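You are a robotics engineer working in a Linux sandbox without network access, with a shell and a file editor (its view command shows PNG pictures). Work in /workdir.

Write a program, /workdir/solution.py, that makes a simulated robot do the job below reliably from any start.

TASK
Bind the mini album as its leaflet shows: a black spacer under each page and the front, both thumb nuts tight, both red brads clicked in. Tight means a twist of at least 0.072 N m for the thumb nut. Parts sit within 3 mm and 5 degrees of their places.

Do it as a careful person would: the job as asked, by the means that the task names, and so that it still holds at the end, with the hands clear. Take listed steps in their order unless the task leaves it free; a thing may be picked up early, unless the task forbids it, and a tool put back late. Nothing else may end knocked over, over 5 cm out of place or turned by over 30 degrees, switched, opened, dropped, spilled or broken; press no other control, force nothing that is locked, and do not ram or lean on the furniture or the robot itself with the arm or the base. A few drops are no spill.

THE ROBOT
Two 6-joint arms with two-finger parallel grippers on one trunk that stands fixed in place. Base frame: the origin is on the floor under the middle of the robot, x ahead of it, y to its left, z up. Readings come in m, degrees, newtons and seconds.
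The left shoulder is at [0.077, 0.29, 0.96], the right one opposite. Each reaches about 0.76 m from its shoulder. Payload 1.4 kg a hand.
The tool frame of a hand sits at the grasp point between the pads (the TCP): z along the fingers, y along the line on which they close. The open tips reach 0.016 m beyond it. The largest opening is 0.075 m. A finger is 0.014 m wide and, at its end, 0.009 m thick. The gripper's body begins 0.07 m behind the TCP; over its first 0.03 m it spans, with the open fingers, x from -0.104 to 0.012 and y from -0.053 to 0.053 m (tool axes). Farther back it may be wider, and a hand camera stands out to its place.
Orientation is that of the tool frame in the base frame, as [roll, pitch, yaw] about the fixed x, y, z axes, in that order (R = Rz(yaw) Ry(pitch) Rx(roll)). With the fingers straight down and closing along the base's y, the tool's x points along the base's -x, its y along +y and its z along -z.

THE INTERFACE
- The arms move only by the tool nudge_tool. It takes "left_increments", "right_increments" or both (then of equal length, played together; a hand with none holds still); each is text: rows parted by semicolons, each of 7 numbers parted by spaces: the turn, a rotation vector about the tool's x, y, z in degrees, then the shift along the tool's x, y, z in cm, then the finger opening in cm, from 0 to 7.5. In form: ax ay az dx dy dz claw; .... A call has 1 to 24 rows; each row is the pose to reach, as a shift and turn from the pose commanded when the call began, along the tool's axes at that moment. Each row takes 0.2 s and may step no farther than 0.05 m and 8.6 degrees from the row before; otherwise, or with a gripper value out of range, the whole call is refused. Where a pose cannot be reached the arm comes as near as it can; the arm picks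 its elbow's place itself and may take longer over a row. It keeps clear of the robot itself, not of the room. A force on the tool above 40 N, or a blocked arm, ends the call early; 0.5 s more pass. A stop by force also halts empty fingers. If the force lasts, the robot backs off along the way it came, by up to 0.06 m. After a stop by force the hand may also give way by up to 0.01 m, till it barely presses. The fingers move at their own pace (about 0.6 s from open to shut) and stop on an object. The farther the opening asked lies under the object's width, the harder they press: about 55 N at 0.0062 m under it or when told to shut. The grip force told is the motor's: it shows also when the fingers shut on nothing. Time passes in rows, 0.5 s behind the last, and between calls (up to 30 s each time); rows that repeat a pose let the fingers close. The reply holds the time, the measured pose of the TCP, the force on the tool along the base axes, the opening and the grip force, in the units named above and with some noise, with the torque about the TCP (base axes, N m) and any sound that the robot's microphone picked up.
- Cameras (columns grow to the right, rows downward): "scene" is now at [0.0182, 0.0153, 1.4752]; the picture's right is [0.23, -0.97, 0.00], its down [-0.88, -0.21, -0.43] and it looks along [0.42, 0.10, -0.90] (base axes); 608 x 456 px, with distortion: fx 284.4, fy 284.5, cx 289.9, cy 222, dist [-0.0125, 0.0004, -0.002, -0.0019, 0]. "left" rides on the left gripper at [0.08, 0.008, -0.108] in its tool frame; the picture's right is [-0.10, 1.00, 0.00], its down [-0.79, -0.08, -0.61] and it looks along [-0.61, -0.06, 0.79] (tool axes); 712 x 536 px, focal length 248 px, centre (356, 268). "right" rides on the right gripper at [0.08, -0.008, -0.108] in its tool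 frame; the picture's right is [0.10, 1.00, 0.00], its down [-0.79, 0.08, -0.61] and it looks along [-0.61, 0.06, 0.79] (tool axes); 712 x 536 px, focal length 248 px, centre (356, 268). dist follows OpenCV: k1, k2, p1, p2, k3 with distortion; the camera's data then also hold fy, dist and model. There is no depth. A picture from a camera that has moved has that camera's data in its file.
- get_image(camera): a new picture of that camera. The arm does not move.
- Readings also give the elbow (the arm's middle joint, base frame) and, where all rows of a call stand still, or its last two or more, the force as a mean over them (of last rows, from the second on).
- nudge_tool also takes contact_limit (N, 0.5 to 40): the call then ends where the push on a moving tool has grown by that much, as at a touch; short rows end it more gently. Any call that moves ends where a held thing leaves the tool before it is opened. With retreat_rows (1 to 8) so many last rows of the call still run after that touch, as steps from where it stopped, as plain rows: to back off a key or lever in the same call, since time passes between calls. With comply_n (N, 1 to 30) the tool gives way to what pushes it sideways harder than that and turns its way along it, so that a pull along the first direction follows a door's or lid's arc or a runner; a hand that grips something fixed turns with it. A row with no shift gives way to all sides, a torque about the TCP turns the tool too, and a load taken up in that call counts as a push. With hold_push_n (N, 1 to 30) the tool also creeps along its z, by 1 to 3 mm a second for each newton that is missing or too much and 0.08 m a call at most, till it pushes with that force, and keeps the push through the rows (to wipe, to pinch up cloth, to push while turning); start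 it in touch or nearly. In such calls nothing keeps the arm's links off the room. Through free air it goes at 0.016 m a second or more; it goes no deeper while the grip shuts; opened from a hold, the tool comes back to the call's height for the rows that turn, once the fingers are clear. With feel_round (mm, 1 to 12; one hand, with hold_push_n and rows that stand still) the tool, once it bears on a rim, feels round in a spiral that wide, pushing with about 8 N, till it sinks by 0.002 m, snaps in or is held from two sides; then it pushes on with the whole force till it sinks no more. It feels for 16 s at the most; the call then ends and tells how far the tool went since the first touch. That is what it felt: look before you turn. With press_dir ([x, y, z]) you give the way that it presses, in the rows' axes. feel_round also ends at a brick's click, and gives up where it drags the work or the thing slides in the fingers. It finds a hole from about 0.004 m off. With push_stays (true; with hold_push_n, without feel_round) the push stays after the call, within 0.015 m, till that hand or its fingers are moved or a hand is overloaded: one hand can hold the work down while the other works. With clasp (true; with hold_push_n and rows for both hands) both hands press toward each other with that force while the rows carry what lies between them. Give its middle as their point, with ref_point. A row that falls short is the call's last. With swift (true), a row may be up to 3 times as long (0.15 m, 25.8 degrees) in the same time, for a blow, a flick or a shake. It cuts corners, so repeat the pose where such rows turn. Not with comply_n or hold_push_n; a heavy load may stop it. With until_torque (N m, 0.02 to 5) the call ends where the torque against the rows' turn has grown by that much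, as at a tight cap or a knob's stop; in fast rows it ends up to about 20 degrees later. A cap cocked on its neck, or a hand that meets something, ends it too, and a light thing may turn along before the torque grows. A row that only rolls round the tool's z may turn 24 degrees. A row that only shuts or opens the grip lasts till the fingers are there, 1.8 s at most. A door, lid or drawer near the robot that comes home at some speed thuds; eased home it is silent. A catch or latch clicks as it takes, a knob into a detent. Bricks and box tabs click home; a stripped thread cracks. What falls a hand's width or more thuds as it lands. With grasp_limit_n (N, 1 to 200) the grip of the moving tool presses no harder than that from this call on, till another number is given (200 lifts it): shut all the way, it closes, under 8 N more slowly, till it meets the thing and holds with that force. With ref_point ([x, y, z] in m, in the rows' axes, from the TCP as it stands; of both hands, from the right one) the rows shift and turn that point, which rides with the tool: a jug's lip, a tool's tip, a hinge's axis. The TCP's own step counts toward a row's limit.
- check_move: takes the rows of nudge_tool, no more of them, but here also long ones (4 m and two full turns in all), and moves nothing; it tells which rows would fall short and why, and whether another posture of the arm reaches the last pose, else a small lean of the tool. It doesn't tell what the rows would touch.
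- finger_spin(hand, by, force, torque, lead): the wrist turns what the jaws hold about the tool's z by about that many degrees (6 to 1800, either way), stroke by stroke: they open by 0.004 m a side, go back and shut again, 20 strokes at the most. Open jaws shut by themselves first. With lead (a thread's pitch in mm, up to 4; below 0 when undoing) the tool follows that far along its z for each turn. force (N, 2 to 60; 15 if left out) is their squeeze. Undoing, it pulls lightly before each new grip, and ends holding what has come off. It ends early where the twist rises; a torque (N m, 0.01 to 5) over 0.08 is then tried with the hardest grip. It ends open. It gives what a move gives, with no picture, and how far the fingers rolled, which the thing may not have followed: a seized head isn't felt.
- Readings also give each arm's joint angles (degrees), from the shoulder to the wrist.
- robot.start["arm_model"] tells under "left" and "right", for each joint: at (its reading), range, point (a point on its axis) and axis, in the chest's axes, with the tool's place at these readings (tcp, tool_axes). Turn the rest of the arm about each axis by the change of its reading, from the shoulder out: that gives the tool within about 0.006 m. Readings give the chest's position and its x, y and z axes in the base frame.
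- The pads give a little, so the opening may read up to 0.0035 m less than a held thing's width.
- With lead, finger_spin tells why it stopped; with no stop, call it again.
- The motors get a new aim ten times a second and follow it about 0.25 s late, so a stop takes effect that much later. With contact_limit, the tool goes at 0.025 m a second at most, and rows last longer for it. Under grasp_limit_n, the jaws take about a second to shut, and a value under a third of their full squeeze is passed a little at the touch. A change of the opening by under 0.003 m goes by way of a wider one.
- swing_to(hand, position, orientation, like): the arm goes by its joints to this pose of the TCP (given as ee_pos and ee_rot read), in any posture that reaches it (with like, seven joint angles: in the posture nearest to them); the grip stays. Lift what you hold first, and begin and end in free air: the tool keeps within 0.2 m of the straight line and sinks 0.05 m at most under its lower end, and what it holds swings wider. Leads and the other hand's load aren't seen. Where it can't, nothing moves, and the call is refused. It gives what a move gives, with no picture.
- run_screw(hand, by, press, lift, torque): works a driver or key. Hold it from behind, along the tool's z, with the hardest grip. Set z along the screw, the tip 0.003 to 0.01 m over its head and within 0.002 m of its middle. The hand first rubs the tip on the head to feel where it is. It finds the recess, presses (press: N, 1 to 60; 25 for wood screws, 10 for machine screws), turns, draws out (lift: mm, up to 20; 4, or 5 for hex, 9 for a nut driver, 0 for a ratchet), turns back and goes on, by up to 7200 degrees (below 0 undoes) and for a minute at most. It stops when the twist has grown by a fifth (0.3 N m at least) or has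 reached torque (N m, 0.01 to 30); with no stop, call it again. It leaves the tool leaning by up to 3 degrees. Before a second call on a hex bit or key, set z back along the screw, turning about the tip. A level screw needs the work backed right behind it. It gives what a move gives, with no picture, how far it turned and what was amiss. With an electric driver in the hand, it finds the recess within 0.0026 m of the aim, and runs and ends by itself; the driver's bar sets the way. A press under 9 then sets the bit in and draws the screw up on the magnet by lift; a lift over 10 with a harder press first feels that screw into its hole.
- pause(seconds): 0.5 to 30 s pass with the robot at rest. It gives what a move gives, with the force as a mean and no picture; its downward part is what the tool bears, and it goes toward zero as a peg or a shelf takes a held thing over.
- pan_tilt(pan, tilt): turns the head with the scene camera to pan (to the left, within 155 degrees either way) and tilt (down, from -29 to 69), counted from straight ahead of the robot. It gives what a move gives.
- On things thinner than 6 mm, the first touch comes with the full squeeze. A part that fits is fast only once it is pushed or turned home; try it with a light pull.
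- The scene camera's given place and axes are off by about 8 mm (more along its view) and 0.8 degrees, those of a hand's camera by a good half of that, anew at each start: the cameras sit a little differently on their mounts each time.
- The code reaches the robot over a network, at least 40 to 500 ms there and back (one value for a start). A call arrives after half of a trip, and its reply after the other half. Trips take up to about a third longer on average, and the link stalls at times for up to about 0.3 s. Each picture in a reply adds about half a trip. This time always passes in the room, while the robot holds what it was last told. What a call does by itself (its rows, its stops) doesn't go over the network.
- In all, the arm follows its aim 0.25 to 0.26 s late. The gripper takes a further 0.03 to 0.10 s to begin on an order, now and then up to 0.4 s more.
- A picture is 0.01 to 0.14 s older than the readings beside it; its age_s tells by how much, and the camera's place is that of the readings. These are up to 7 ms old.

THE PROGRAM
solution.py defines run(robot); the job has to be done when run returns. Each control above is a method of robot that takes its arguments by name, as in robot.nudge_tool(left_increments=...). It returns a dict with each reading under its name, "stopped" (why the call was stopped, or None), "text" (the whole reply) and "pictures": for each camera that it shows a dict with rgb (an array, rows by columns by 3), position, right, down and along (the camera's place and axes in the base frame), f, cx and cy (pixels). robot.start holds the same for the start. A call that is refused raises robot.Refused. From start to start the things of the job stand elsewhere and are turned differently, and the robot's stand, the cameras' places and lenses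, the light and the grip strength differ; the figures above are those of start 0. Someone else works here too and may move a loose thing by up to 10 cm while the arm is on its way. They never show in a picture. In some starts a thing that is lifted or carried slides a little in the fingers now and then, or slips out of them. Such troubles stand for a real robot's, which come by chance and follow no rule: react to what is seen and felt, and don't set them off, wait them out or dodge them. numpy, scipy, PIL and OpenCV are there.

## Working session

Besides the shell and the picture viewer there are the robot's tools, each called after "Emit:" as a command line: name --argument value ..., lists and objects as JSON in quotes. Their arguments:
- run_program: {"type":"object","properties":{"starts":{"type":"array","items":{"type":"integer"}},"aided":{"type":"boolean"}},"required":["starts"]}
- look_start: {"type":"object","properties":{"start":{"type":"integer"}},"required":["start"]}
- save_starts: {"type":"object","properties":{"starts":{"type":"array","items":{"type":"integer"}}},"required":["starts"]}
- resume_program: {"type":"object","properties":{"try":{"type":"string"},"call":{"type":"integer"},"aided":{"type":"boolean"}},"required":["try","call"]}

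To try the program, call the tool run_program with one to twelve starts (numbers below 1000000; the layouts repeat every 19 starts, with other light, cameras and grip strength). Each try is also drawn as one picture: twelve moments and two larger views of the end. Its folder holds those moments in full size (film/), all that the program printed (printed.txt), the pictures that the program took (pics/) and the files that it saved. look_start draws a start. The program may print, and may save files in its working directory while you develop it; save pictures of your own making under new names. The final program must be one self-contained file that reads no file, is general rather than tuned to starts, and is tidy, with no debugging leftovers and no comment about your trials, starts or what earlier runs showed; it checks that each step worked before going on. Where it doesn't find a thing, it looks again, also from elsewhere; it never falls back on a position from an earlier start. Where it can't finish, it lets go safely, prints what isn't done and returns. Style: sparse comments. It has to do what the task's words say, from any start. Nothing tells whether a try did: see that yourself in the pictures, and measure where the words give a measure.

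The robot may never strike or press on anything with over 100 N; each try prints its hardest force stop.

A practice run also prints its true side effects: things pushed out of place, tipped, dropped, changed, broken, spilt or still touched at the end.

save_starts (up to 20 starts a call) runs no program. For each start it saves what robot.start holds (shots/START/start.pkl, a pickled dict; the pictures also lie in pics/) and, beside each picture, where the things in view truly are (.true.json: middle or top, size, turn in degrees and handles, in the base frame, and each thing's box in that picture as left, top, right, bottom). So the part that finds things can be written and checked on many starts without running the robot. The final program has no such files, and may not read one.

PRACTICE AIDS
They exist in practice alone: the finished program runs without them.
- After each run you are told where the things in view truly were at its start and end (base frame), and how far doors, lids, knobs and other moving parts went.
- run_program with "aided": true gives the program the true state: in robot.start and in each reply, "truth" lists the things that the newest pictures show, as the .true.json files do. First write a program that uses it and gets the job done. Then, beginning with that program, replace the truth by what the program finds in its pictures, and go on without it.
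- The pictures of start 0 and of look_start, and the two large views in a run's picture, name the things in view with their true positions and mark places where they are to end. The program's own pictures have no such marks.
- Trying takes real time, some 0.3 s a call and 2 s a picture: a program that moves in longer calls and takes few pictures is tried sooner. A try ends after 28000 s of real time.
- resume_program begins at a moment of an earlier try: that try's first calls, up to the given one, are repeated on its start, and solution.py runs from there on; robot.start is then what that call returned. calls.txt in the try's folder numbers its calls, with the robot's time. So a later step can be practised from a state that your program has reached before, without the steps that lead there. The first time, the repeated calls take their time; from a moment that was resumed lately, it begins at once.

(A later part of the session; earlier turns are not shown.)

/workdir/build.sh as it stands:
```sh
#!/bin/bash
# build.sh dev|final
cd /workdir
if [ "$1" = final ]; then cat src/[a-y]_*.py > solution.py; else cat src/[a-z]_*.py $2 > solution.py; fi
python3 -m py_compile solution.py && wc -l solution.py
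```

Emit:
run_program --starts '[67,86,87,109,110,111,112,113,114,115,116,117]' --aided true

```text
start 67: the program ran to its end; ended at 1391 s after 610 calls; force stops 0; side effects: none; picture: runs/027_start67/film.png
truly, at the start (base frame, m): spacer strip middle [0.419, 0.139, 0.76], turned 46.0 degrees; album page middle [0.272, 0.095, 0.761], turned -131.0 degrees; spacer strip middle [0.453, 0.106, 0.76], turned 46.0 degrees; album page middle [0.58, -0.195, 0.761], turned 60.0 degrees; spacer strip middle [0.486, 0.074, 0.76], turned 46.0 degrees; album page middle [0.502, -0.15, 0.761], turned 60.0 degrees; spacer strip middle [0.52, 0.041, 0.76], turned 46.0 degrees; album page middle [0.205, 0.155, 0.761], turned -131.0 degrees; spacer strip middle [0.553, 0.008, 0.76], turned 46.0 degrees; album front middle [0.334, 0.24, 0.759], turned -71.0 degrees; thumb nut middle [0.572, -0.059, 0.752], turned -159.0 degrees; berry brad middle [0.611, -0.017, 0.757], turned -118.0 degrees; thumb nut middle [0.666, -0.131, 0.752], turned -109.0 degrees; berry brad middle [0.656, -0.04, 0.757], turned -118.0 degrees; page rest middle [0.238, 0.125, 0.751], turned -41.0 degrees; cover rest middle [0.334, 0.24, 0.751], turned 19.0 degrees
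truly, at the end (base frame, m): spacer strip middle [0.391, -0.013, 0.786], turned -45.0 degrees; album page middle [0.377, -0.027, 0.767], turned -45.0 degrees; spacer strip middle [0.391, -0.013, 0.78], turned -45.0 degrees; album page middle [0.377, -0.027, 0.773], turned -45.0 degrees; spacer strip middle [0.391, -0.013, 0.774], turned -45.0 degrees; album page middle [0.377, -0.027, 0.779], turned -45.0 degrees; spacer strip middle [0.392, -0.012, 0.768], turned -45.0 degrees; album page middle [0.376, -0.027, 0.784], turned -45.0 degrees; spacer strip middle [0.391, -0.013, 0.762], turned -45.0 degrees; album front middle [0.377, -0.027, 0.789], turned -45.0 degrees; thumb nut middle [0.42, -0.041, 0.797], turned 132.0 degrees; berry brad middle [0.333, -0.002, 0.793], turned -88.0 degrees; thumb nut middle [0.363, 0.016, 0.797], turned -164.0 degrees; berry brad middle [0.403, -0.071, 0.793], turned -145.0 degrees; red gift box right lid wing middle [0.205, 0.432, 0.746], turned to 0.0 degrees (shut 90.0, open 0.0); cover rest middle [0.334, 0.24, 0.751], turned 19.0 degrees
truly, parts that move: red gift box right lid wing turns from 90 (shut) to 0 (open) degrees: 0 at the start, 0 to 0 on the way, 0 at the end
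The album is bound.

start 86: the program ran to its end; ended at 1191 s after 607 calls; force stops 0; side effects: none; picture: runs/027_start86/film.png
truly, at the start (base frame, m): spacer strip middle [0.419, 0.139, 0.76], turned 46.0 degrees; album page middle [0.272, 0.095, 0.761], turned -131.0 degrees; spacer strip middle [0.453, 0.106, 0.76], turned 46.0 degrees; album page middle [0.58, -0.195, 0.761], turned 60.0 degrees; spacer strip middle [0.486, 0.074, 0.76], turned 46.0 degrees; album page middle [0.502, -0.15, 0.761], turned 60.0 degrees; spacer strip middle [0.52, 0.041, 0.76], turned 46.0 degrees; album page middle [0.205, 0.155, 0.761], turned -131.0 degrees; spacer strip middle [0.553, 0.008, 0.76], turned 46.0 degrees; album front middle [0.334, 0.24, 0.759], turned -71.0 degrees; thumb nut middle [0.572, -0.059, 0.752], turned -159.0 degrees; berry brad middle [0.611, -0.017, 0.757], turned -118.0 degrees; thumb nut middle [0.666, -0.131, 0.752], turned -109.0 degrees; berry brad middle [0.656, -0.04, 0.757], turned -118.0 degrees; album back middle [0.377, -0.026, 0.778], turned -45.0 degrees; page rest middle [0.238, 0.125, 0.751], turned -41.0 degrees
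truly, at the end (base frame, m): spacer strip middle [0.391, -0.012, 0.786], turned -45.0 degrees; album page middle [0.377, -0.026, 0.767], turned -45.0 degrees; spacer strip middle [0.391, -0.012, 0.78], turned -45.0 degrees; album page middle [0.377, -0.027, 0.773], turned -45.0 degrees; album page middle [0.376, -0.026, 0.779], turned -45.0 degrees; spacer strip middle [0.391, -0.012, 0.768], turned -45.0 degrees; album page middle [0.376, -0.027, 0.785], turned -45.0 degrees; spacer strip middle [0.391, -0.011, 0.762], turned -45.0 degrees; album front middle [0.377, -0.027, 0.789], turned -45.0 degrees; thumb nut middle [0.419, -0.04, 0.797], turned 141.0 degrees; berry brad middle [0.333, -0.001, 0.793], turned -89.0 degrees; thumb nut middle [0.363, 0.017, 0.797], turned -155.0 degrees; berry brad middle [0.402, -0.07, 0.793], turned -113.0 degrees; red gift box right lid wing middle [0.205, 0.432, 0.746], turned to 0.0 degrees (shut 90.0, open 0.0); cover rest middle [0.334, 0.24, 0.751], turned 19.0 degrees; red gift box lid middle [0.14, 0.493, 0.746], turned to -0.0 degrees (shut 90.0, open 0.0)
truly, parts that move: red gift box right lid wing turns from 90 (shut) to 0 (open) degrees: 0 at the start, 0 to 0 on the way, 0 at the end; red gift box right back ear turns from 90 (shut) to 0 (open) degrees: 0 at the start, 0 to 0 on the way, 0 at the end; red gift box lid turns from 90 (shut) to 0 (open) degrees: -0 at the start, -0 to -0 on the way, -0 at the end
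The album is bound.

start 87: the program ran to its end; ended at 1182 s after 650 calls; force stops 0; side effects: none; picture: runs/027_start87/film.png
truly, at the start (base frame, m): spacer strip middle [0.419, 0.136, 0.76], turned 44.0 degrees; album page middle [0.252, 0.111, 0.761], turned -153.0 degrees; spacer strip middle [0.451, 0.102, 0.76], turned 44.0 degrees; album page middle [0.595, -0.194, 0.761], turned 43.0 degrees; spacer strip middle [0.484, 0.068, 0.76], turned 44.0 degrees; album page middle [0.534, -0.128, 0.761], turned 43.0 degrees; spacer strip middle [0.516, 0.034, 0.76], turned 44.0 degrees; album page middle [0.21, 0.191, 0.761], turned -153.0 degrees; spacer strip middle [0.548, 0.0, 0.76], turned 44.0 degrees; album front middle [0.332, 0.254, 0.759], turned -50.0 degrees; thumb nut middle [0.618, -0.07, 0.752], turned -150.0 degrees; berry brad middle [0.698, -0.014, 0.757], turned -128.0 degrees; thumb nut middle [0.622, 0.015, 0.752], turned -125.0 degrees; berry brad middle [0.737, -0.045, 0.757], turned -128.0 degrees; album back middle [0.377, -0.026, 0.778], turned -45.0 degrees; page rest middle [0.231, 0.151, 0.751], turned -63.0 degrees
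truly, at the end (base frame, m): spacer strip middle [0.392, -0.012, 0.786], turned -45.0 degrees; album page middle [0.377, -0.026, 0.767], turned -44.0 degrees; spacer strip middle [0.392, -0.011, 0.78], turned -45.0 degrees; album page middle [0.377, -0.026, 0.773], turned -45.0 degrees; spacer strip middle [0.392, -0.011, 0.774], turned -45.0 degrees; album page middle [0.377, -0.026, 0.779], turned -45.0 degrees; spacer strip middle [0.391, -0.011, 0.768], turned -45.0 degrees; album page middle [0.376, -0.026, 0.784], turned -45.0 degrees; spacer strip middle [0.391, -0.012, 0.762], turned -45.0 degrees; album front middle [0.377, -0.026, 0.789], turned -46.0 degrees; thumb nut middle [0.42, -0.04, 0.797], turned 148.0 degrees; berry brad middle [0.333, 0.0, 0.793], turned -96.0 degrees; thumb nut middle [0.363, 0.017, 0.797], turned 177.0 degrees; berry brad middle [0.401, -0.07, 0.793], turned -122.0 degrees; red gift box right lid wing middle [0.205, 0.432, 0.746], turned to 0.0 degrees (shut 90.0, open 0.0); cover rest middle [0.332, 0.254, 0.751], turned 40.0 degrees
truly, parts that move: red gift box right lid wing turns from 90 (shut) to 0 (open) degrees: 0 at the start, 0 to 0 on the way, 0 at the end; red gift box right back ear turns from 90 (shut) to 0 (open) degrees: 0 at the start, 0 to 0 on the way, 0 at the end; red gift box right inner wall turns from 90 (shut) to 0 (open) degrees: 0 at the start, 0 to 0 on the way, 0 at the end; red gift box right wall top turns from 90 (shut) to 0 (open) degrees: -0 at the start, -0 to -0 on the way, -0 at the end
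The album is bound.

start 109: the program ran to its end; ended at 1177 s after 620 calls; force stops 0; side effects: none; picture: runs/027_start109/film.png
truly, at the start (base frame, m): spacer strip middle [0.407, 0.134, 0.76], turned 49.0 degrees; album page middle [0.279, 0.135, 0.761], turned -137.0 degrees; spacer strip middle [0.443, 0.104, 0.76], turned 49.0 degrees; album page middle [0.577, -0.221, 0.761], turned 32.0 degrees; spacer strip middle [0.478, 0.073, 0.76], turned 49.0 degrees; album page middle [0.53, -0.144, 0.761], turned 32.0 degrees; spacer strip middle [0.514, 0.042, 0.76], turned 49.0 degrees; album page middle [0.218, 0.201, 0.761], turned -137.0 degrees; spacer strip middle [0.549, 0.011, 0.76], turned 49.0 degrees; album front middle [0.317, 0.271, 0.759], turned -51.0 degrees; thumb nut middle [0.484, -0.076, 0.752], turned -151.0 degrees; berry brad middle [0.69, -0.048, 0.757], turned -144.0 degrees; thumb nut middle [0.602, -0.07, 0.752], turned -110.0 degrees; page rest middle [0.248, 0.168, 0.751], turned -47.0 degrees; cover rest middle [0.317, 0.271, 0.751], turned 39.0 degrees; album back middle [0.377, -0.026, 0.778], turned -45.0 degrees
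truly, at the end (base frame, m): spacer strip middle [0.391, -0.012, 0.786], turned -45.0 degrees; album page middle [0.377, -0.027, 0.767], turned -45.0 degrees; album page middle [0.377, -0.026, 0.773], turned -45.0 degrees; spacer strip middle [0.391, -0.012, 0.774], turned -45.0 degrees; album page middle [0.377, -0.027, 0.779], turned -45.0 degrees; spacer strip middle [0.391, -0.012, 0.768], turned -45.0 degrees; album page middle [0.376, -0.026, 0.785], turned -45.0 degrees; spacer strip middle [0.391, -0.012, 0.762], turned -45.0 degrees; album front middle [0.377, -0.026, 0.789], turned -45.0 degrees; thumb nut middle [0.419, -0.04, 0.797], turned 144.0 degrees; berry brad middle [0.333, -0.001, 0.793], turned -114.0 degrees; thumb nut middle [0.363, 0.017, 0.797], turned -153.0 degrees; berry brad middle [0.402, -0.07, 0.793], turned -145.0 degrees; red gift box right lid wing middle [0.205, 0.432, 0.746], turned to 0.0 degrees (shut 90.0, open 0.0); cover rest middle [0.317, 0.271, 0.751], turned 39.0 degrees; red gift box lid middle [0.14, 0.494, 0.746], turned to -0.0 degrees (shut 90.0, open 0.0)
truly, parts that move: red gift box right lid wing turns from 90 (shut) to 0 (open) degrees: 0 at the start, 0 to 0 on the way, 0 at the end; red gift box lid turns from 90 (shut) to 0 (open) degrees: -0 at the start, -0 to -0 on the way, -0 at the end; red gift box tuck flap turns from 90 (shut) to 0 (open) degrees: -0 at the start, -0 to -0 on the way, -0 at the end; red gift box right inner wall turns from 90 (shut) to 0 (open) degrees: 0 at the start, 0 to 0 on the way, 0 at the end
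the left arm was stopped: stopped in row 4 (left hand): the held thing left the tool; the commanded pose is now the measured one
The album is bound.

start 110: the program ran to its end; ended at 1130 s after 633 calls; force stops 0; side effects: none; picture: runs/027_start110/film.png
truly, at the start (base frame, m): spacer strip middle [0.407, 0.148, 0.76], turned 49.0 degrees; album page middle [0.271, 0.14, 0.761], turned -133.0 degrees; spacer strip middle [0.442, 0.117, 0.76], turned 49.0 degrees; album page middle [0.594, -0.196, 0.761], turned 41.0 degrees; spacer strip middle [0.477, 0.086, 0.76], turned 49.0 degrees; album page middle [0.534, -0.128, 0.761], turned 41.0 degrees; spacer strip middle [0.512, 0.055, 0.76], turned 49.0 degrees; album page middle [0.205, 0.202, 0.761], turned -133.0 degrees; spacer strip middle [0.548, 0.024, 0.76], turned 49.0 degrees; album front middle [0.326, 0.277, 0.759], turned -48.0 degrees; thumb nut middle [0.598, -0.027, 0.752], turned -140.0 degrees; berry brad middle [0.662, -0.107, 0.757], turned -116.0 degrees; thumb nut middle [0.616, -0.067, 0.752], turned -106.0 degrees; page rest middle [0.238, 0.171, 0.751], turned -43.0 degrees; cover rest middle [0.326, 0.277, 0.751], turned 42.0 degrees; album back middle [0.377, -0.026, 0.778], turned -45.0 degrees
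truly, at the end (base frame, m): spacer strip middle [0.391, -0.012, 0.786], turned -45.0 degrees; album page middle [0.377, -0.027, 0.767], turned -45.0 degrees; spacer strip middle [0.391, -0.012, 0.78], turned -45.0 degrees; album page middle [0.377, -0.027, 0.773], turned -45.0 degrees; spacer strip middle [0.392, -0.012, 0.774], turned -45.0 degrees; album page middle [0.377, -0.027, 0.779], turned -45.0 degrees; spacer strip middle [0.391, -0.012, 0.768], turned -45.0 degrees; album page middle [0.376, -0.027, 0.784], turned -45.0 degrees; spacer strip middle [0.391, -0.012, 0.762], turned -45.0 degrees; album front middle [0.377, -0.027, 0.789], turned -45.0 degrees; thumb nut middle [0.419, -0.04, 0.797], turned 151.0 degrees; berry brad middle [0.333, -0.001, 0.793], turned -87.0 degrees; thumb nut middle [0.363, 0.016, 0.797], turned -162.0 degrees; berry brad middle [0.402, -0.07, 0.793], turned -148.0 degrees; red gift box right lid wing middle [0.205, 0.432, 0.746], turned to 0.0 degrees (shut 90.0, open 0.0); cover rest middle [0.326, 0.277, 0.751], turned 42.0 degrees
truly, parts that move: red gift box right lid wing turns from 90 (shut) to 0 (open) degrees: 0 at the start, 0 to 0 on the way, 0 at the end; red gift box lid turns from 90 (shut) to 0 (open) degrees: -0 at the start, -0 to -0 on the way, -0 at the end; red gift box right inner wall turns from 90 (shut) to 0 (open) degrees: 0 at the start, 0 to 0 on the way, 0 at the end
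The album is bound.

start 111: the program ran to its end; ended at 1151 s after 609 calls; force stops 0; side effects: none; picture: runs/027_start111/film.png
truly, at the start (base frame, m): spacer strip middle [0.408, 0.158, 0.76], turned 44.0 degrees; album page middle [0.274, 0.091, 0.761], turned -135.0 degrees; spacer strip middle [0.441, 0.124, 0.76], turned 44.0 degrees; album page middle [0.593, -0.202, 0.761], turned 57.0 degrees; spacer strip middle [0.473, 0.09, 0.76], turned 44.0 degrees; album page middle [0.518, -0.152, 0.761], turned 57.0 degrees; spacer strip middle [0.505, 0.056, 0.76], turned 44.0 degrees; album page middle [0.21, 0.155, 0.761], turned -135.0 degrees; spacer strip middle [0.538, 0.022, 0.76], turned 44.0 degrees; album front middle [0.324, 0.258, 0.759], turned -64.0 degrees; thumb nut middle [0.504, -0.064, 0.752], turned -137.0 degrees; berry brad middle [0.642, -0.012, 0.757], turned -149.0 degrees; thumb nut middle [0.584, -0.074, 0.752], turned -105.0 degrees; berry brad middle [0.667, -0.055, 0.757], turned -149.0 degrees; page rest middle [0.242, 0.123, 0.751], turned -45.0 degrees; cover rest middle [0.324, 0.258, 0.751], turned 26.0 degrees
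truly, at the end (base frame, m): spacer strip middle [0.391, -0.012, 0.786], turned -45.0 degrees; album page middle [0.376, -0.026, 0.767], turned -45.0 degrees; spacer strip middle [0.39, -0.012, 0.78], turned -45.0 degrees; album page middle [0.377, -0.026, 0.773], turned -45.0 degrees; album page middle [0.376, -0.025, 0.779], turned -45.0 degrees; spacer strip middle [0.39, -0.011, 0.768], turned -45.0 degrees; album page middle [0.376, -0.027, 0.784], turned -45.0 degrees; album front middle [0.376, -0.027, 0.789], turned -45.0 degrees; thumb nut middle [0.419, -0.04, 0.797], turned 151.0 degrees; berry brad middle [0.332, -0.001, 0.793], turned -119.0 degrees; thumb nut middle [0.363, 0.017, 0.797], turned -166.0 degrees; berry brad middle [0.402, -0.07, 0.793], turned -178.0 degrees; red gift box right lid wing middle [0.205, 0.432, 0.746], turned to 0.0 degrees (shut 90.0, open 0.0); cover rest middle [0.324, 0.258, 0.751], turned 26.0 degrees; red gift box lid middle [0.14, 0.494, 0.746], turned to -0.0 degrees (shut 90.0, open 0.0); red gift box tuck flap middle [0.19, 0.543, 0.746], turned to -0.0 degrees (shut 90.0, open 0.0)
truly, parts that move: red gift box right lid wing turns from 90 (shut) to 0 (open) degrees: 0 at the start, 0 to 0 on the way, 0 at the end; red gift box lid turns from 90 (shut) to 0 (open) degrees: -0 at the start, -0 to -0 on the way, -0 at the end; red gift box tuck flap turns from 90 (shut) to 0 (open) degrees: -0 at the start, -0 to -0 on the way, -0 at the end
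The album is bound.

start 112: the program ran to its end; ended at 1084 s after 598 calls; force stops 0; side effects: none; picture: runs/027_start112/film.png
truly, at the start (base frame, m): spacer strip middle [0.41, 0.146, 0.76], turned 39.0 degrees; album page middle [0.267, 0.076, 0.761], turned -134.0 degrees; spacer strip middle [0.439, 0.11, 0.76], turned 39.0 degrees; album page middle [0.589, -0.202, 0.761], turned 42.0 degrees; spacer strip middle [0.468, 0.073, 0.76], turned 39.0 degrees; album page middle [0.529, -0.135, 0.761], turned 42.0 degrees; spacer strip middle [0.498, 0.036, 0.76], turned 39.0 degrees; album page middle [0.202, 0.138, 0.761], turned -134.0 degrees; spacer strip middle [0.527, -0.001, 0.76], turned 39.0 degrees; album front middle [0.325, 0.256, 0.759], turned -59.0 degrees; thumb nut middle [0.619, -0.057, 0.752], turned -95.0 degrees; berry brad middle [0.651, -0.021, 0.757], turned -135.0 degrees; thumb nut middle [0.661, -0.092, 0.752], turned -146.0 degrees; berry brad middle [0.686, -0.056, 0.757], turned -135.0 degrees; album back middle [0.377, -0.026, 0.778], turned -45.0 degrees; page rest middle [0.234, 0.107, 0.751], turned -44.0 degrees
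truly, at the end (base frame, m): spacer strip middle [0.391, -0.012, 0.786], turned -45.0 degrees; album page middle [0.376, -0.026, 0.767], turned -45.0 degrees; spacer strip middle [0.391, -0.012, 0.78], turned -45.0 degrees; album page middle [0.376, -0.026, 0.773], turned -45.0 degrees; spacer strip middle [0.391, -0.012, 0.774], turned -45.0 degrees; album page middle [0.377, -0.026, 0.779], turned -45.0 degrees; spacer strip middle [0.391, -0.012, 0.768], turned -45.0 degrees; album page middle [0.377, -0.027, 0.785], turned -45.0 degrees; spacer strip middle [0.391, -0.012, 0.762], turned -45.0 degrees; album front middle [0.377, -0.027, 0.789], turned -45.0 degrees; thumb nut middle [0.419, -0.04, 0.797], turned -177.0 degrees; berry brad middle [0.333, -0.001, 0.793], turned -106.0 degrees; thumb nut middle [0.363, 0.017, 0.797], turned 134.0 degrees; berry brad middle [0.402, -0.071, 0.793], turned -166.0 degrees; red gift box right lid wing middle [0.205, 0.432, 0.746], turned to 0.0 degrees (shut 90.0, open 0.0); cover rest middle [0.325, 0.256, 0.751], turned 31.0 degrees
truly, parts that move: red gift box right lid wing turns from 90 (shut) to 0 (open) degrees: 0 at the start, 0 to 0 on the way, 0 at the end; red gift box right back ear turns from 90 (shut) to 0 (open) degrees: 0 at the start, 0 to 0 on the way, 0 at the end
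The album is bound.

start 113: the program ran to its end; ended at 1040 s after 596 calls; force stops 0; side effects: none; picture: runs/027_start113/film.png
truly, at the start (base frame, m): spacer strip middle [0.416, 0.146, 0.76], turned 45.0 degrees; album page middle [0.276, 0.138, 0.761], turned -129.0 degrees; spacer strip middle [0.45, 0.113, 0.76], turned 45.0 degrees; album page middle [0.602, -0.198, 0.761], turned 45.0 degrees; spacer strip middle [0.483, 0.08, 0.76], turned 45.0 degrees; album page middle [0.539, -0.134, 0.761], turned 45.0 degrees; spacer strip middle [0.516, 0.047, 0.76], turned 45.0 degrees; album page middle [0.206, 0.195, 0.761], turned -129.0 degrees; spacer strip middle [0.549, 0.013, 0.76], turned 45.0 degrees; album front middle [0.361, 0.24, 0.759], turned -53.0 degrees; thumb nut middle [0.574, -0.035, 0.752], turned -139.0 degrees; berry brad middle [0.675, -0.018, 0.757], turned -109.0 degrees; thumb nut middle [0.625, -0.064, 0.752], turned -159.0 degrees; berry brad middle [0.722, -0.034, 0.757], turned -109.0 degrees; cover rest middle [0.361, 0.24, 0.751], turned 37.0 degrees; page rest middle [0.241, 0.166, 0.751], turned -39.0 degrees
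truly, at the end (base frame, m): spacer strip middle [0.392, -0.013, 0.786], turned -45.0 degrees; album page middle [0.377, -0.027, 0.767], turned -45.0 degrees; album page middle [0.377, -0.026, 0.773], turned -45.0 degrees; spacer strip middle [0.392, -0.012, 0.774], turned -45.0 degrees; album page middle [0.377, -0.026, 0.779], turned -45.0 degrees; album page middle [0.377, -0.026, 0.785], turned -45.0 degrees; spacer strip middle [0.392, -0.012, 0.762], turned -46.0 degrees; album front middle [0.377, -0.026, 0.789], turned -46.0 degrees; thumb nut middle [0.42, -0.04, 0.797], turned 161.0 degrees; berry brad middle [0.333, 0.0, 0.793], turned -79.0 degrees; thumb nut middle [0.364, 0.016, 0.797], turned 149.0 degrees; berry brad middle [0.402, -0.071, 0.793], turned -84.0 degrees; red gift box right lid wing middle [0.205, 0.432, 0.746], turned to 0.0 degrees (shut 90.0, open 0.0); red gift box lid middle [0.14, 0.493, 0.746], turned to -0.0 degrees (shut 90.0, open 0.0); cover rest middle [0.361, 0.24, 0.751], turned 37.0 degrees; red gift box tuck flap middle [0.19, 0.543, 0.746], turned to -0.0 degrees (shut 90.0, open 0.0)
truly, parts that move: red gift box right lid wing turns from 90 (shut) to 0 (open) degrees: 0 at the start, 0 to 0 on the way, 0 at the end; red gift box right back ear turns from 90 (shut) to 0 (open) degrees: 0 at the start, 0 to 0 on the way, 0 at the end; red gift box lid turns from 90 (shut) to 0 (open) degrees: -0 at the start, -0 to -0 on the way, -0 at the end; red gift box right inner wall turns from 90 (shut) to 0 (open) degrees: 0 at the start, 0 to 0 on the way, 0 at the end; red gift box tuck flap turns from 90 (shut) to 0 (open) degrees: -0 at the start, -0 to -0 on the way, -0 at the end
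The album is bound.

start 114: the program ran to its end; ended at 1345 s after 578 calls; force stops 0; side effects: none; picture: runs/027_start114/film.png
truly, at the start (base frame, m): spacer strip middle [0.412, 0.16, 0.76], turned 38.0 degrees; album page middle [0.259, 0.115, 0.761], turned -143.0 degrees; spacer strip middle [0.441, 0.123, 0.76], turned 38.0 degrees; album page middle [0.59, -0.182, 0.761], turned 58.0 degrees; spacer strip middle [0.47, 0.086, 0.76], turned 38.0 degrees; album page middle [0.514, -0.134, 0.761], turned 58.0 degrees; spacer strip middle [0.498, 0.049, 0.76], turned 38.0 degrees; album page middle [0.206, 0.188, 0.761], turned -143.0 degrees; spacer strip middle [0.527, 0.012, 0.76], turned 38.0 degrees; album front middle [0.328, 0.275, 0.759], turned -45.0 degrees; thumb nut middle [0.578, -0.046, 0.752], turned -148.0 degrees; berry brad middle [0.624, -0.01, 0.757], turned -148.0 degrees; thumb nut middle [0.683, -0.138, 0.752], turned -134.0 degrees; berry brad middle [0.65, -0.052, 0.757], turned -148.0 degrees; album back middle [0.377, -0.026, 0.778], turned -45.0 degrees; page rest middle [0.233, 0.152, 0.751], turned -53.0 degrees
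truly, at the end (base frame, m): spacer strip middle [0.391, -0.013, 0.786], turned -45.0 degrees; album page middle [0.377, -0.027, 0.767], turned -45.0 degrees; spacer strip middle [0.391, -0.012, 0.78], turned -45.0 degrees; album page middle [0.377, -0.027, 0.773], turned -45.0 degrees; spacer strip middle [0.391, -0.012, 0.774], turned -45.0 degrees; album page middle [0.376, -0.027, 0.779], turned -45.0 degrees; album page middle [0.376, -0.027, 0.785], turned -45.0 degrees; spacer strip middle [0.391, -0.012, 0.762], turned -45.0 degrees; album front middle [0.377, -0.027, 0.789], turned -45.0 degrees; thumb nut middle [0.42, -0.041, 0.797], turned 160.0 degrees; berry brad middle [0.333, -0.001, 0.793], turned -113.0 degrees; thumb nut middle [0.363, 0.016, 0.797], turned 178.0 degrees; berry brad middle [0.402, -0.071, 0.793], turned -173.0 degrees; red gift box right lid wing middle [0.205, 0.432, 0.746], turned to 0.0 degrees (shut 90.0, open 0.0); cover rest middle [0.328, 0.275, 0.751], turned 45.0 degrees; red gift box lid middle [0.14, 0.493, 0.746], turned to -0.0 degrees (shut 90.0, open 0.0)
truly, parts that move: red gift box right lid wing turns from 90 (shut) to 0 (open) degrees: 0 at the start, 0 to 0 on the way, 0 at the end; red gift box right back ear turns from 90 (shut) to 0 (open) degrees: 0 at the start, 0 to 0 on the way, 0 at the end; red gift box lid turns from 90 (shut) to 0 (open) degrees: -0 at the start, -0 to -0 on the way, -0 at the end; red gift box right inner wall turns from 90 (shut) to 0 (open) degrees: 0 at the start, 0 to 0 on the way, 0 at the end
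The album is bound.

start 115: the program ran to its end; ended at 1173 s after 581 calls; force stops 0; side effects: none; picture: runs/027_start115/film.png
truly, at the start (base frame, m): spacer strip middle [0.414, 0.131, 0.76], turned 45.0 degrees; album page middle [0.276, 0.109, 0.761], turned -144.0 degrees; spacer strip middle [0.447, 0.098, 0.76], turned 45.0 degrees; album page middle [0.59, -0.218, 0.761], turned 53.0 degrees; spacer strip middle [0.481, 0.064, 0.76], turned 45.0 degrees; album page middle [0.518, -0.164, 0.761], turned 53.0 degrees; spacer strip middle [0.514, 0.031, 0.76], turned 45.0 degrees; album page middle [0.223, 0.181, 0.761], turned -144.0 degrees; spacer strip middle [0.547, -0.002, 0.76], turned 45.0 degrees; album front middle [0.321, 0.259, 0.759], turned -38.0 degrees; thumb nut middle [0.599, -0.039, 0.752], turned -105.0 degrees; berry brad middle [0.634, -0.072, 0.757], turned -131.0 degrees; thumb nut middle [0.59, -0.096, 0.752], turned -135.0 degrees; page rest middle [0.249, 0.145, 0.751], turned -54.0 degrees; cover rest middle [0.321, 0.259, 0.751], turned 52.0 degrees; album back middle [0.377, -0.026, 0.778], turned -45.0 degrees
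truly, at the end (base frame, m): spacer strip middle [0.391, -0.012, 0.786], turned -45.0 degrees; album page middle [0.376, -0.026, 0.767], turned -45.0 degrees; spacer strip middle [0.391, -0.012, 0.78], turned -45.0 degrees; album page middle [0.376, -0.026, 0.773], turned -45.0 degrees; spacer strip middle [0.39, -0.012, 0.774], turned -45.0 degrees; album page middle [0.376, -0.026, 0.779], turned -45.0 degrees; spacer strip middle [0.391, -0.011, 0.768], turned -45.0 degrees; album page middle [0.376, -0.026, 0.784], turned -45.0 degrees; spacer strip middle [0.391, -0.012, 0.762], turned -45.0 degrees; album front middle [0.376, -0.026, 0.789], turned -45.0 degrees; thumb nut middle [0.363, 0.017, 0.797], turned -167.0 degrees; berry brad middle [0.332, -0.001, 0.793], turned -131.0 degrees; thumb nut middle [0.419, -0.04, 0.797], turned 153.0 degrees; berry brad middle [0.401, -0.07, 0.793], turned -161.0 degrees; red gift box right lid wing middle [0.205, 0.432, 0.746], turned to 0.0 degrees (shut 90.0, open 0.0); cover rest middle [0.321, 0.259, 0.751], turned 52.0 degrees
truly, parts that move: red gift box right lid wing turns from 90 (shut) to 0 (open) degrees: 0 at the start, 0 to 0 on the way, 0 at the end; red gift box lid turns from 90 (shut) to 0 (open) degrees: -0 at the start, -0 to -0 on the way, -0 at the end; red gift box right inner wall turns from 90 (shut) to 0 (open) degrees: 0 at the start, 0 to 0 on the way, 0 at the end
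The album is bound.

start 116: the program ran to its end; ended at 1092 s after 605 calls; force stops 0; side effects: none; picture: runs/027_start116/film.png
truly, at the start (base frame, m): spacer strip middle [0.404, 0.128, 0.76], turned 45.0 degrees; album page middle [0.282, 0.093, 0.761], turned -135.0 degrees; spacer strip middle [0.437, 0.095, 0.76], turned 45.0 degrees; album page middle [0.585, -0.208, 0.761], turned 52.0 degrees; spacer strip middle [0.47, 0.062, 0.76], turned 45.0 degrees; album page middle [0.514, -0.153, 0.761], turned 52.0 degrees; spacer strip middle [0.504, 0.029, 0.76], turned 45.0 degrees; album page middle [0.219, 0.157, 0.761], turned -135.0 degrees; spacer strip middle [0.537, -0.004, 0.76], turned 45.0 degrees; album front middle [0.327, 0.229, 0.759], turned -29.0 degrees; thumb nut middle [0.619, -0.065, 0.752], turned -148.0 degrees; berry brad middle [0.635, -0.006, 0.757], turned -140.0 degrees; thumb nut middle [0.646, -0.097, 0.752], turned -113.0 degrees; berry brad middle [0.667, -0.044, 0.757], turned -140.0 degrees; page rest middle [0.25, 0.125, 0.751], turned -45.0 degrees; cover rest middle [0.327, 0.229, 0.751], turned 61.0 degrees
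truly, at the end (base frame, m): spacer strip middle [0.391, -0.012, 0.786], turned -45.0 degrees; album page middle [0.376, -0.026, 0.767], turned -45.0 degrees; spacer strip middle [0.391, -0.012, 0.78], turned -45.0 degrees; album page middle [0.376, -0.026, 0.773], turned -45.0 degrees; spacer strip middle [0.392, -0.012, 0.774], turned 135.0 degrees; album page middle [0.377, -0.026, 0.779], turned -45.0 degrees; album page middle [0.376, -0.027, 0.785], turned -45.0 degrees; album front middle [0.376, -0.027, 0.789], turned -45.0 degrees; thumb nut middle [0.363, 0.017, 0.797], turned 160.0 degrees; berry brad middle [0.333, -0.001, 0.793], turned -110.0 degrees; thumb nut middle [0.419, -0.04, 0.797], turned -161.0 degrees; berry brad middle [0.402, -0.07, 0.793], turned -168.0 degrees; red gift box right lid wing middle [0.205, 0.432, 0.746], turned to 0.0 degrees (shut 90.0, open 0.0); cover rest middle [0.327, 0.229, 0.751], turned 61.0 degrees; red gift box lid middle [0.14, 0.493, 0.746], turned to -0.0 degrees (shut 90.0, open 0.0); red gift box tuck flap middle [0.19, 0.543, 0.746], turned to -0.0 degrees (shut 90.0, open 0.0)
truly, parts that move: red gift box right lid wing turns from 90 (shut) to 0 (open) degrees: 0 at the start, 0 to 0 on the way, 0 at the end; red gift box lid turns from 90 (shut) to 0 (open) degrees: -0 at the start, -0 to -0 on the way, -0 at the end; red gift box tuck flap turns from 90 (shut) to 0 (open) degrees: -0 at the start, -0 to -0 on the way, -0 at the end
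The album is bound.

start 117: the program ran to its end; ended at 1406 s after 612 calls; force stops 0; side effects: none; picture: runs/027_start117/film.png
truly, at the start (base frame, m): spacer strip middle [0.411, 0.158, 0.76], turned 40.0 degrees; album page middle [0.268, 0.111, 0.761], turned -138.0 degrees; spacer strip middle [0.441, 0.122, 0.76], turned 40.0 degrees; album page middle [0.556, -0.195, 0.761], turned 50.0 degrees; spacer strip middle [0.471, 0.086, 0.76], turned 40.0 degrees; album page middle [0.487, -0.137, 0.761], turned 50.0 degrees; spacer strip middle [0.501, 0.05, 0.76], turned 40.0 degrees; album page middle [0.208, 0.178, 0.761], turned -138.0 degrees; spacer strip middle [0.532, 0.014, 0.76], turned 40.0 degrees; album front middle [0.3, 0.264, 0.759], turned -51.0 degrees; thumb nut middle [0.592, -0.1, 0.752], turned -112.0 degrees; berry brad middle [0.637, -0.021, 0.757], turned -139.0 degrees; thumb nut middle [0.652, -0.123, 0.752], turned -115.0 degrees; page rest middle [0.238, 0.144, 0.751], turned -48.0 degrees; cover rest middle [0.3, 0.264, 0.751], turned 39.0 degrees; album back middle [0.377, -0.026, 0.778], turned -45.0 degrees
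truly, at the end (base frame, m): spacer strip middle [0.391, -0.012, 0.786], turned -45.0 degrees; album page middle [0.376, -0.026, 0.767], turned -45.0 degrees; spacer strip middle [0.391, -0.012, 0.78], turned -45.0 degrees; album page middle [0.376, -0.026, 0.773], turned -45.0 degrees; spacer strip middle [0.391, -0.012, 0.774], turned -45.0 degrees; album page middle [0.377, -0.027, 0.779], turned -45.0 degrees; album page middle [0.376, -0.026, 0.785], turned -45.0 degrees; album front middle [0.376, -0.026, 0.789], turned -45.0 degrees; thumb nut middle [0.419, -0.04, 0.797], turned -160.0 degrees; berry brad middle [0.333, -0.001, 0.793], turned -141.0 degrees; thumb nut middle [0.363, 0.017, 0.797], turned -136.0 degrees; berry brad middle [0.402, -0.07, 0.793], turned -170.0 degrees; red gift box right lid wing middle [0.205, 0.432, 0.746], turned to 0.0 degrees (shut 90.0, open 0.0); cover rest middle [0.3, 0.264, 0.751], turned 39.0 degrees; red gift box lid middle [0.14, 0.494, 0.746], turned to -0.0 degrees (shut 90.0, open 0.0); red gift box tuck flap middle [0.19, 0.543, 0.746], turned to -0.0 degrees (shut 90.0, open 0.0)
truly, parts that move: red gift box right lid wing turns from 90 (shut) to 0 (open) degrees: 0 at the start, 0 to 0 on the way, 0 at the end; red gift box lid turns from 90 (shut) to 0 (open) degrees: -0 at the start, -0 to -0 on the way, -0 at the end; red gift box tuck flap turns from 90 (shut) to 0 (open) degrees: -0 at the start, -0 to -0 on the way, -0 at the end; red gift box right inner wall turns from 90 (shut) to 0 (open) degrees: 0 at the start, 0 to 0 on the way, 0 at the end; red gift box right wall top turns from 90 (shut) to 0 (open) degrees: -0 at the start, -0 to -0 on the way, -0 at the end
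The album is bound.
```

```bash
cd /workdir && ls && ./build.sh final && python3 lint.py && wc -l solution.py && diff -r src src_v11b && echo same
```

```text
P.pkl
__pycache__
an1.py
an10.py
an11.py
an12.py
an13.py
an14.py
an15.py
an16.py
an17.py
an18.py
an19.py
an2.py
an20.py
an21.py
an22.py
an23.py
an24.py
an25.py
an3.py
an30.npz
an30.py
an31.py
an32.py
an33.py
an34.py
an35.py
an36.py
an37.py
an38.py
an39.py
an4.py
an40.py
an41.py
an42.py
an43.py
an44.py
an45.py
an46.py
an47.py
an48.py
an49.py
an5.py
an50.py
an51.py
an52.py
an53.py
an54.py
an55.py
an56.py
an57.py
an58.py
an59.py
an6.py
an60.py
an61.py
an62.py
an63.py
an64.py
an65.py
an66.py
an67.py
an68.py
an69.py
an7.py
an70.py
an8.py
an80.py
an81.py
an82.py
an83.py
an9.py
an90.py
an91.py
an92.py
an93.py
bench.py
bt.sh
build.sh
cal.pkl
cases.pkl
cases2.pkl
dims.py
dr.sh
dv.sh
ed.py
final_v10.py
kin.py
lib.py
lint.py
mont.py
nt.sh
ov.py
p1.py
p10.py
p11.py
p12.py
p13.py
p14.py
p2.py
p3.py
p4.py
p5.py
p6.py
p7.py
p8.py
p9.py
pics
r65.pkl
replay.py
res.sh
runs
scenes.py
shots
solution.py
src
src_v1
src_v10
src_v11a
src_v11b
src_v2
src_v3
src_v4
src_v5
src_v6
src_v7
src_v8
src_v9
st.sh
start0
tr.sh
v
x1.py
x2.py
x3.py
x4.py
x5.py
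x6.py
x7.py
xs.py
1924 solution.py
unused globals ['run']
unknown attrs {'score', 'seen'}
unused methods set() unused attrs set()
1924 solution.py
same
```

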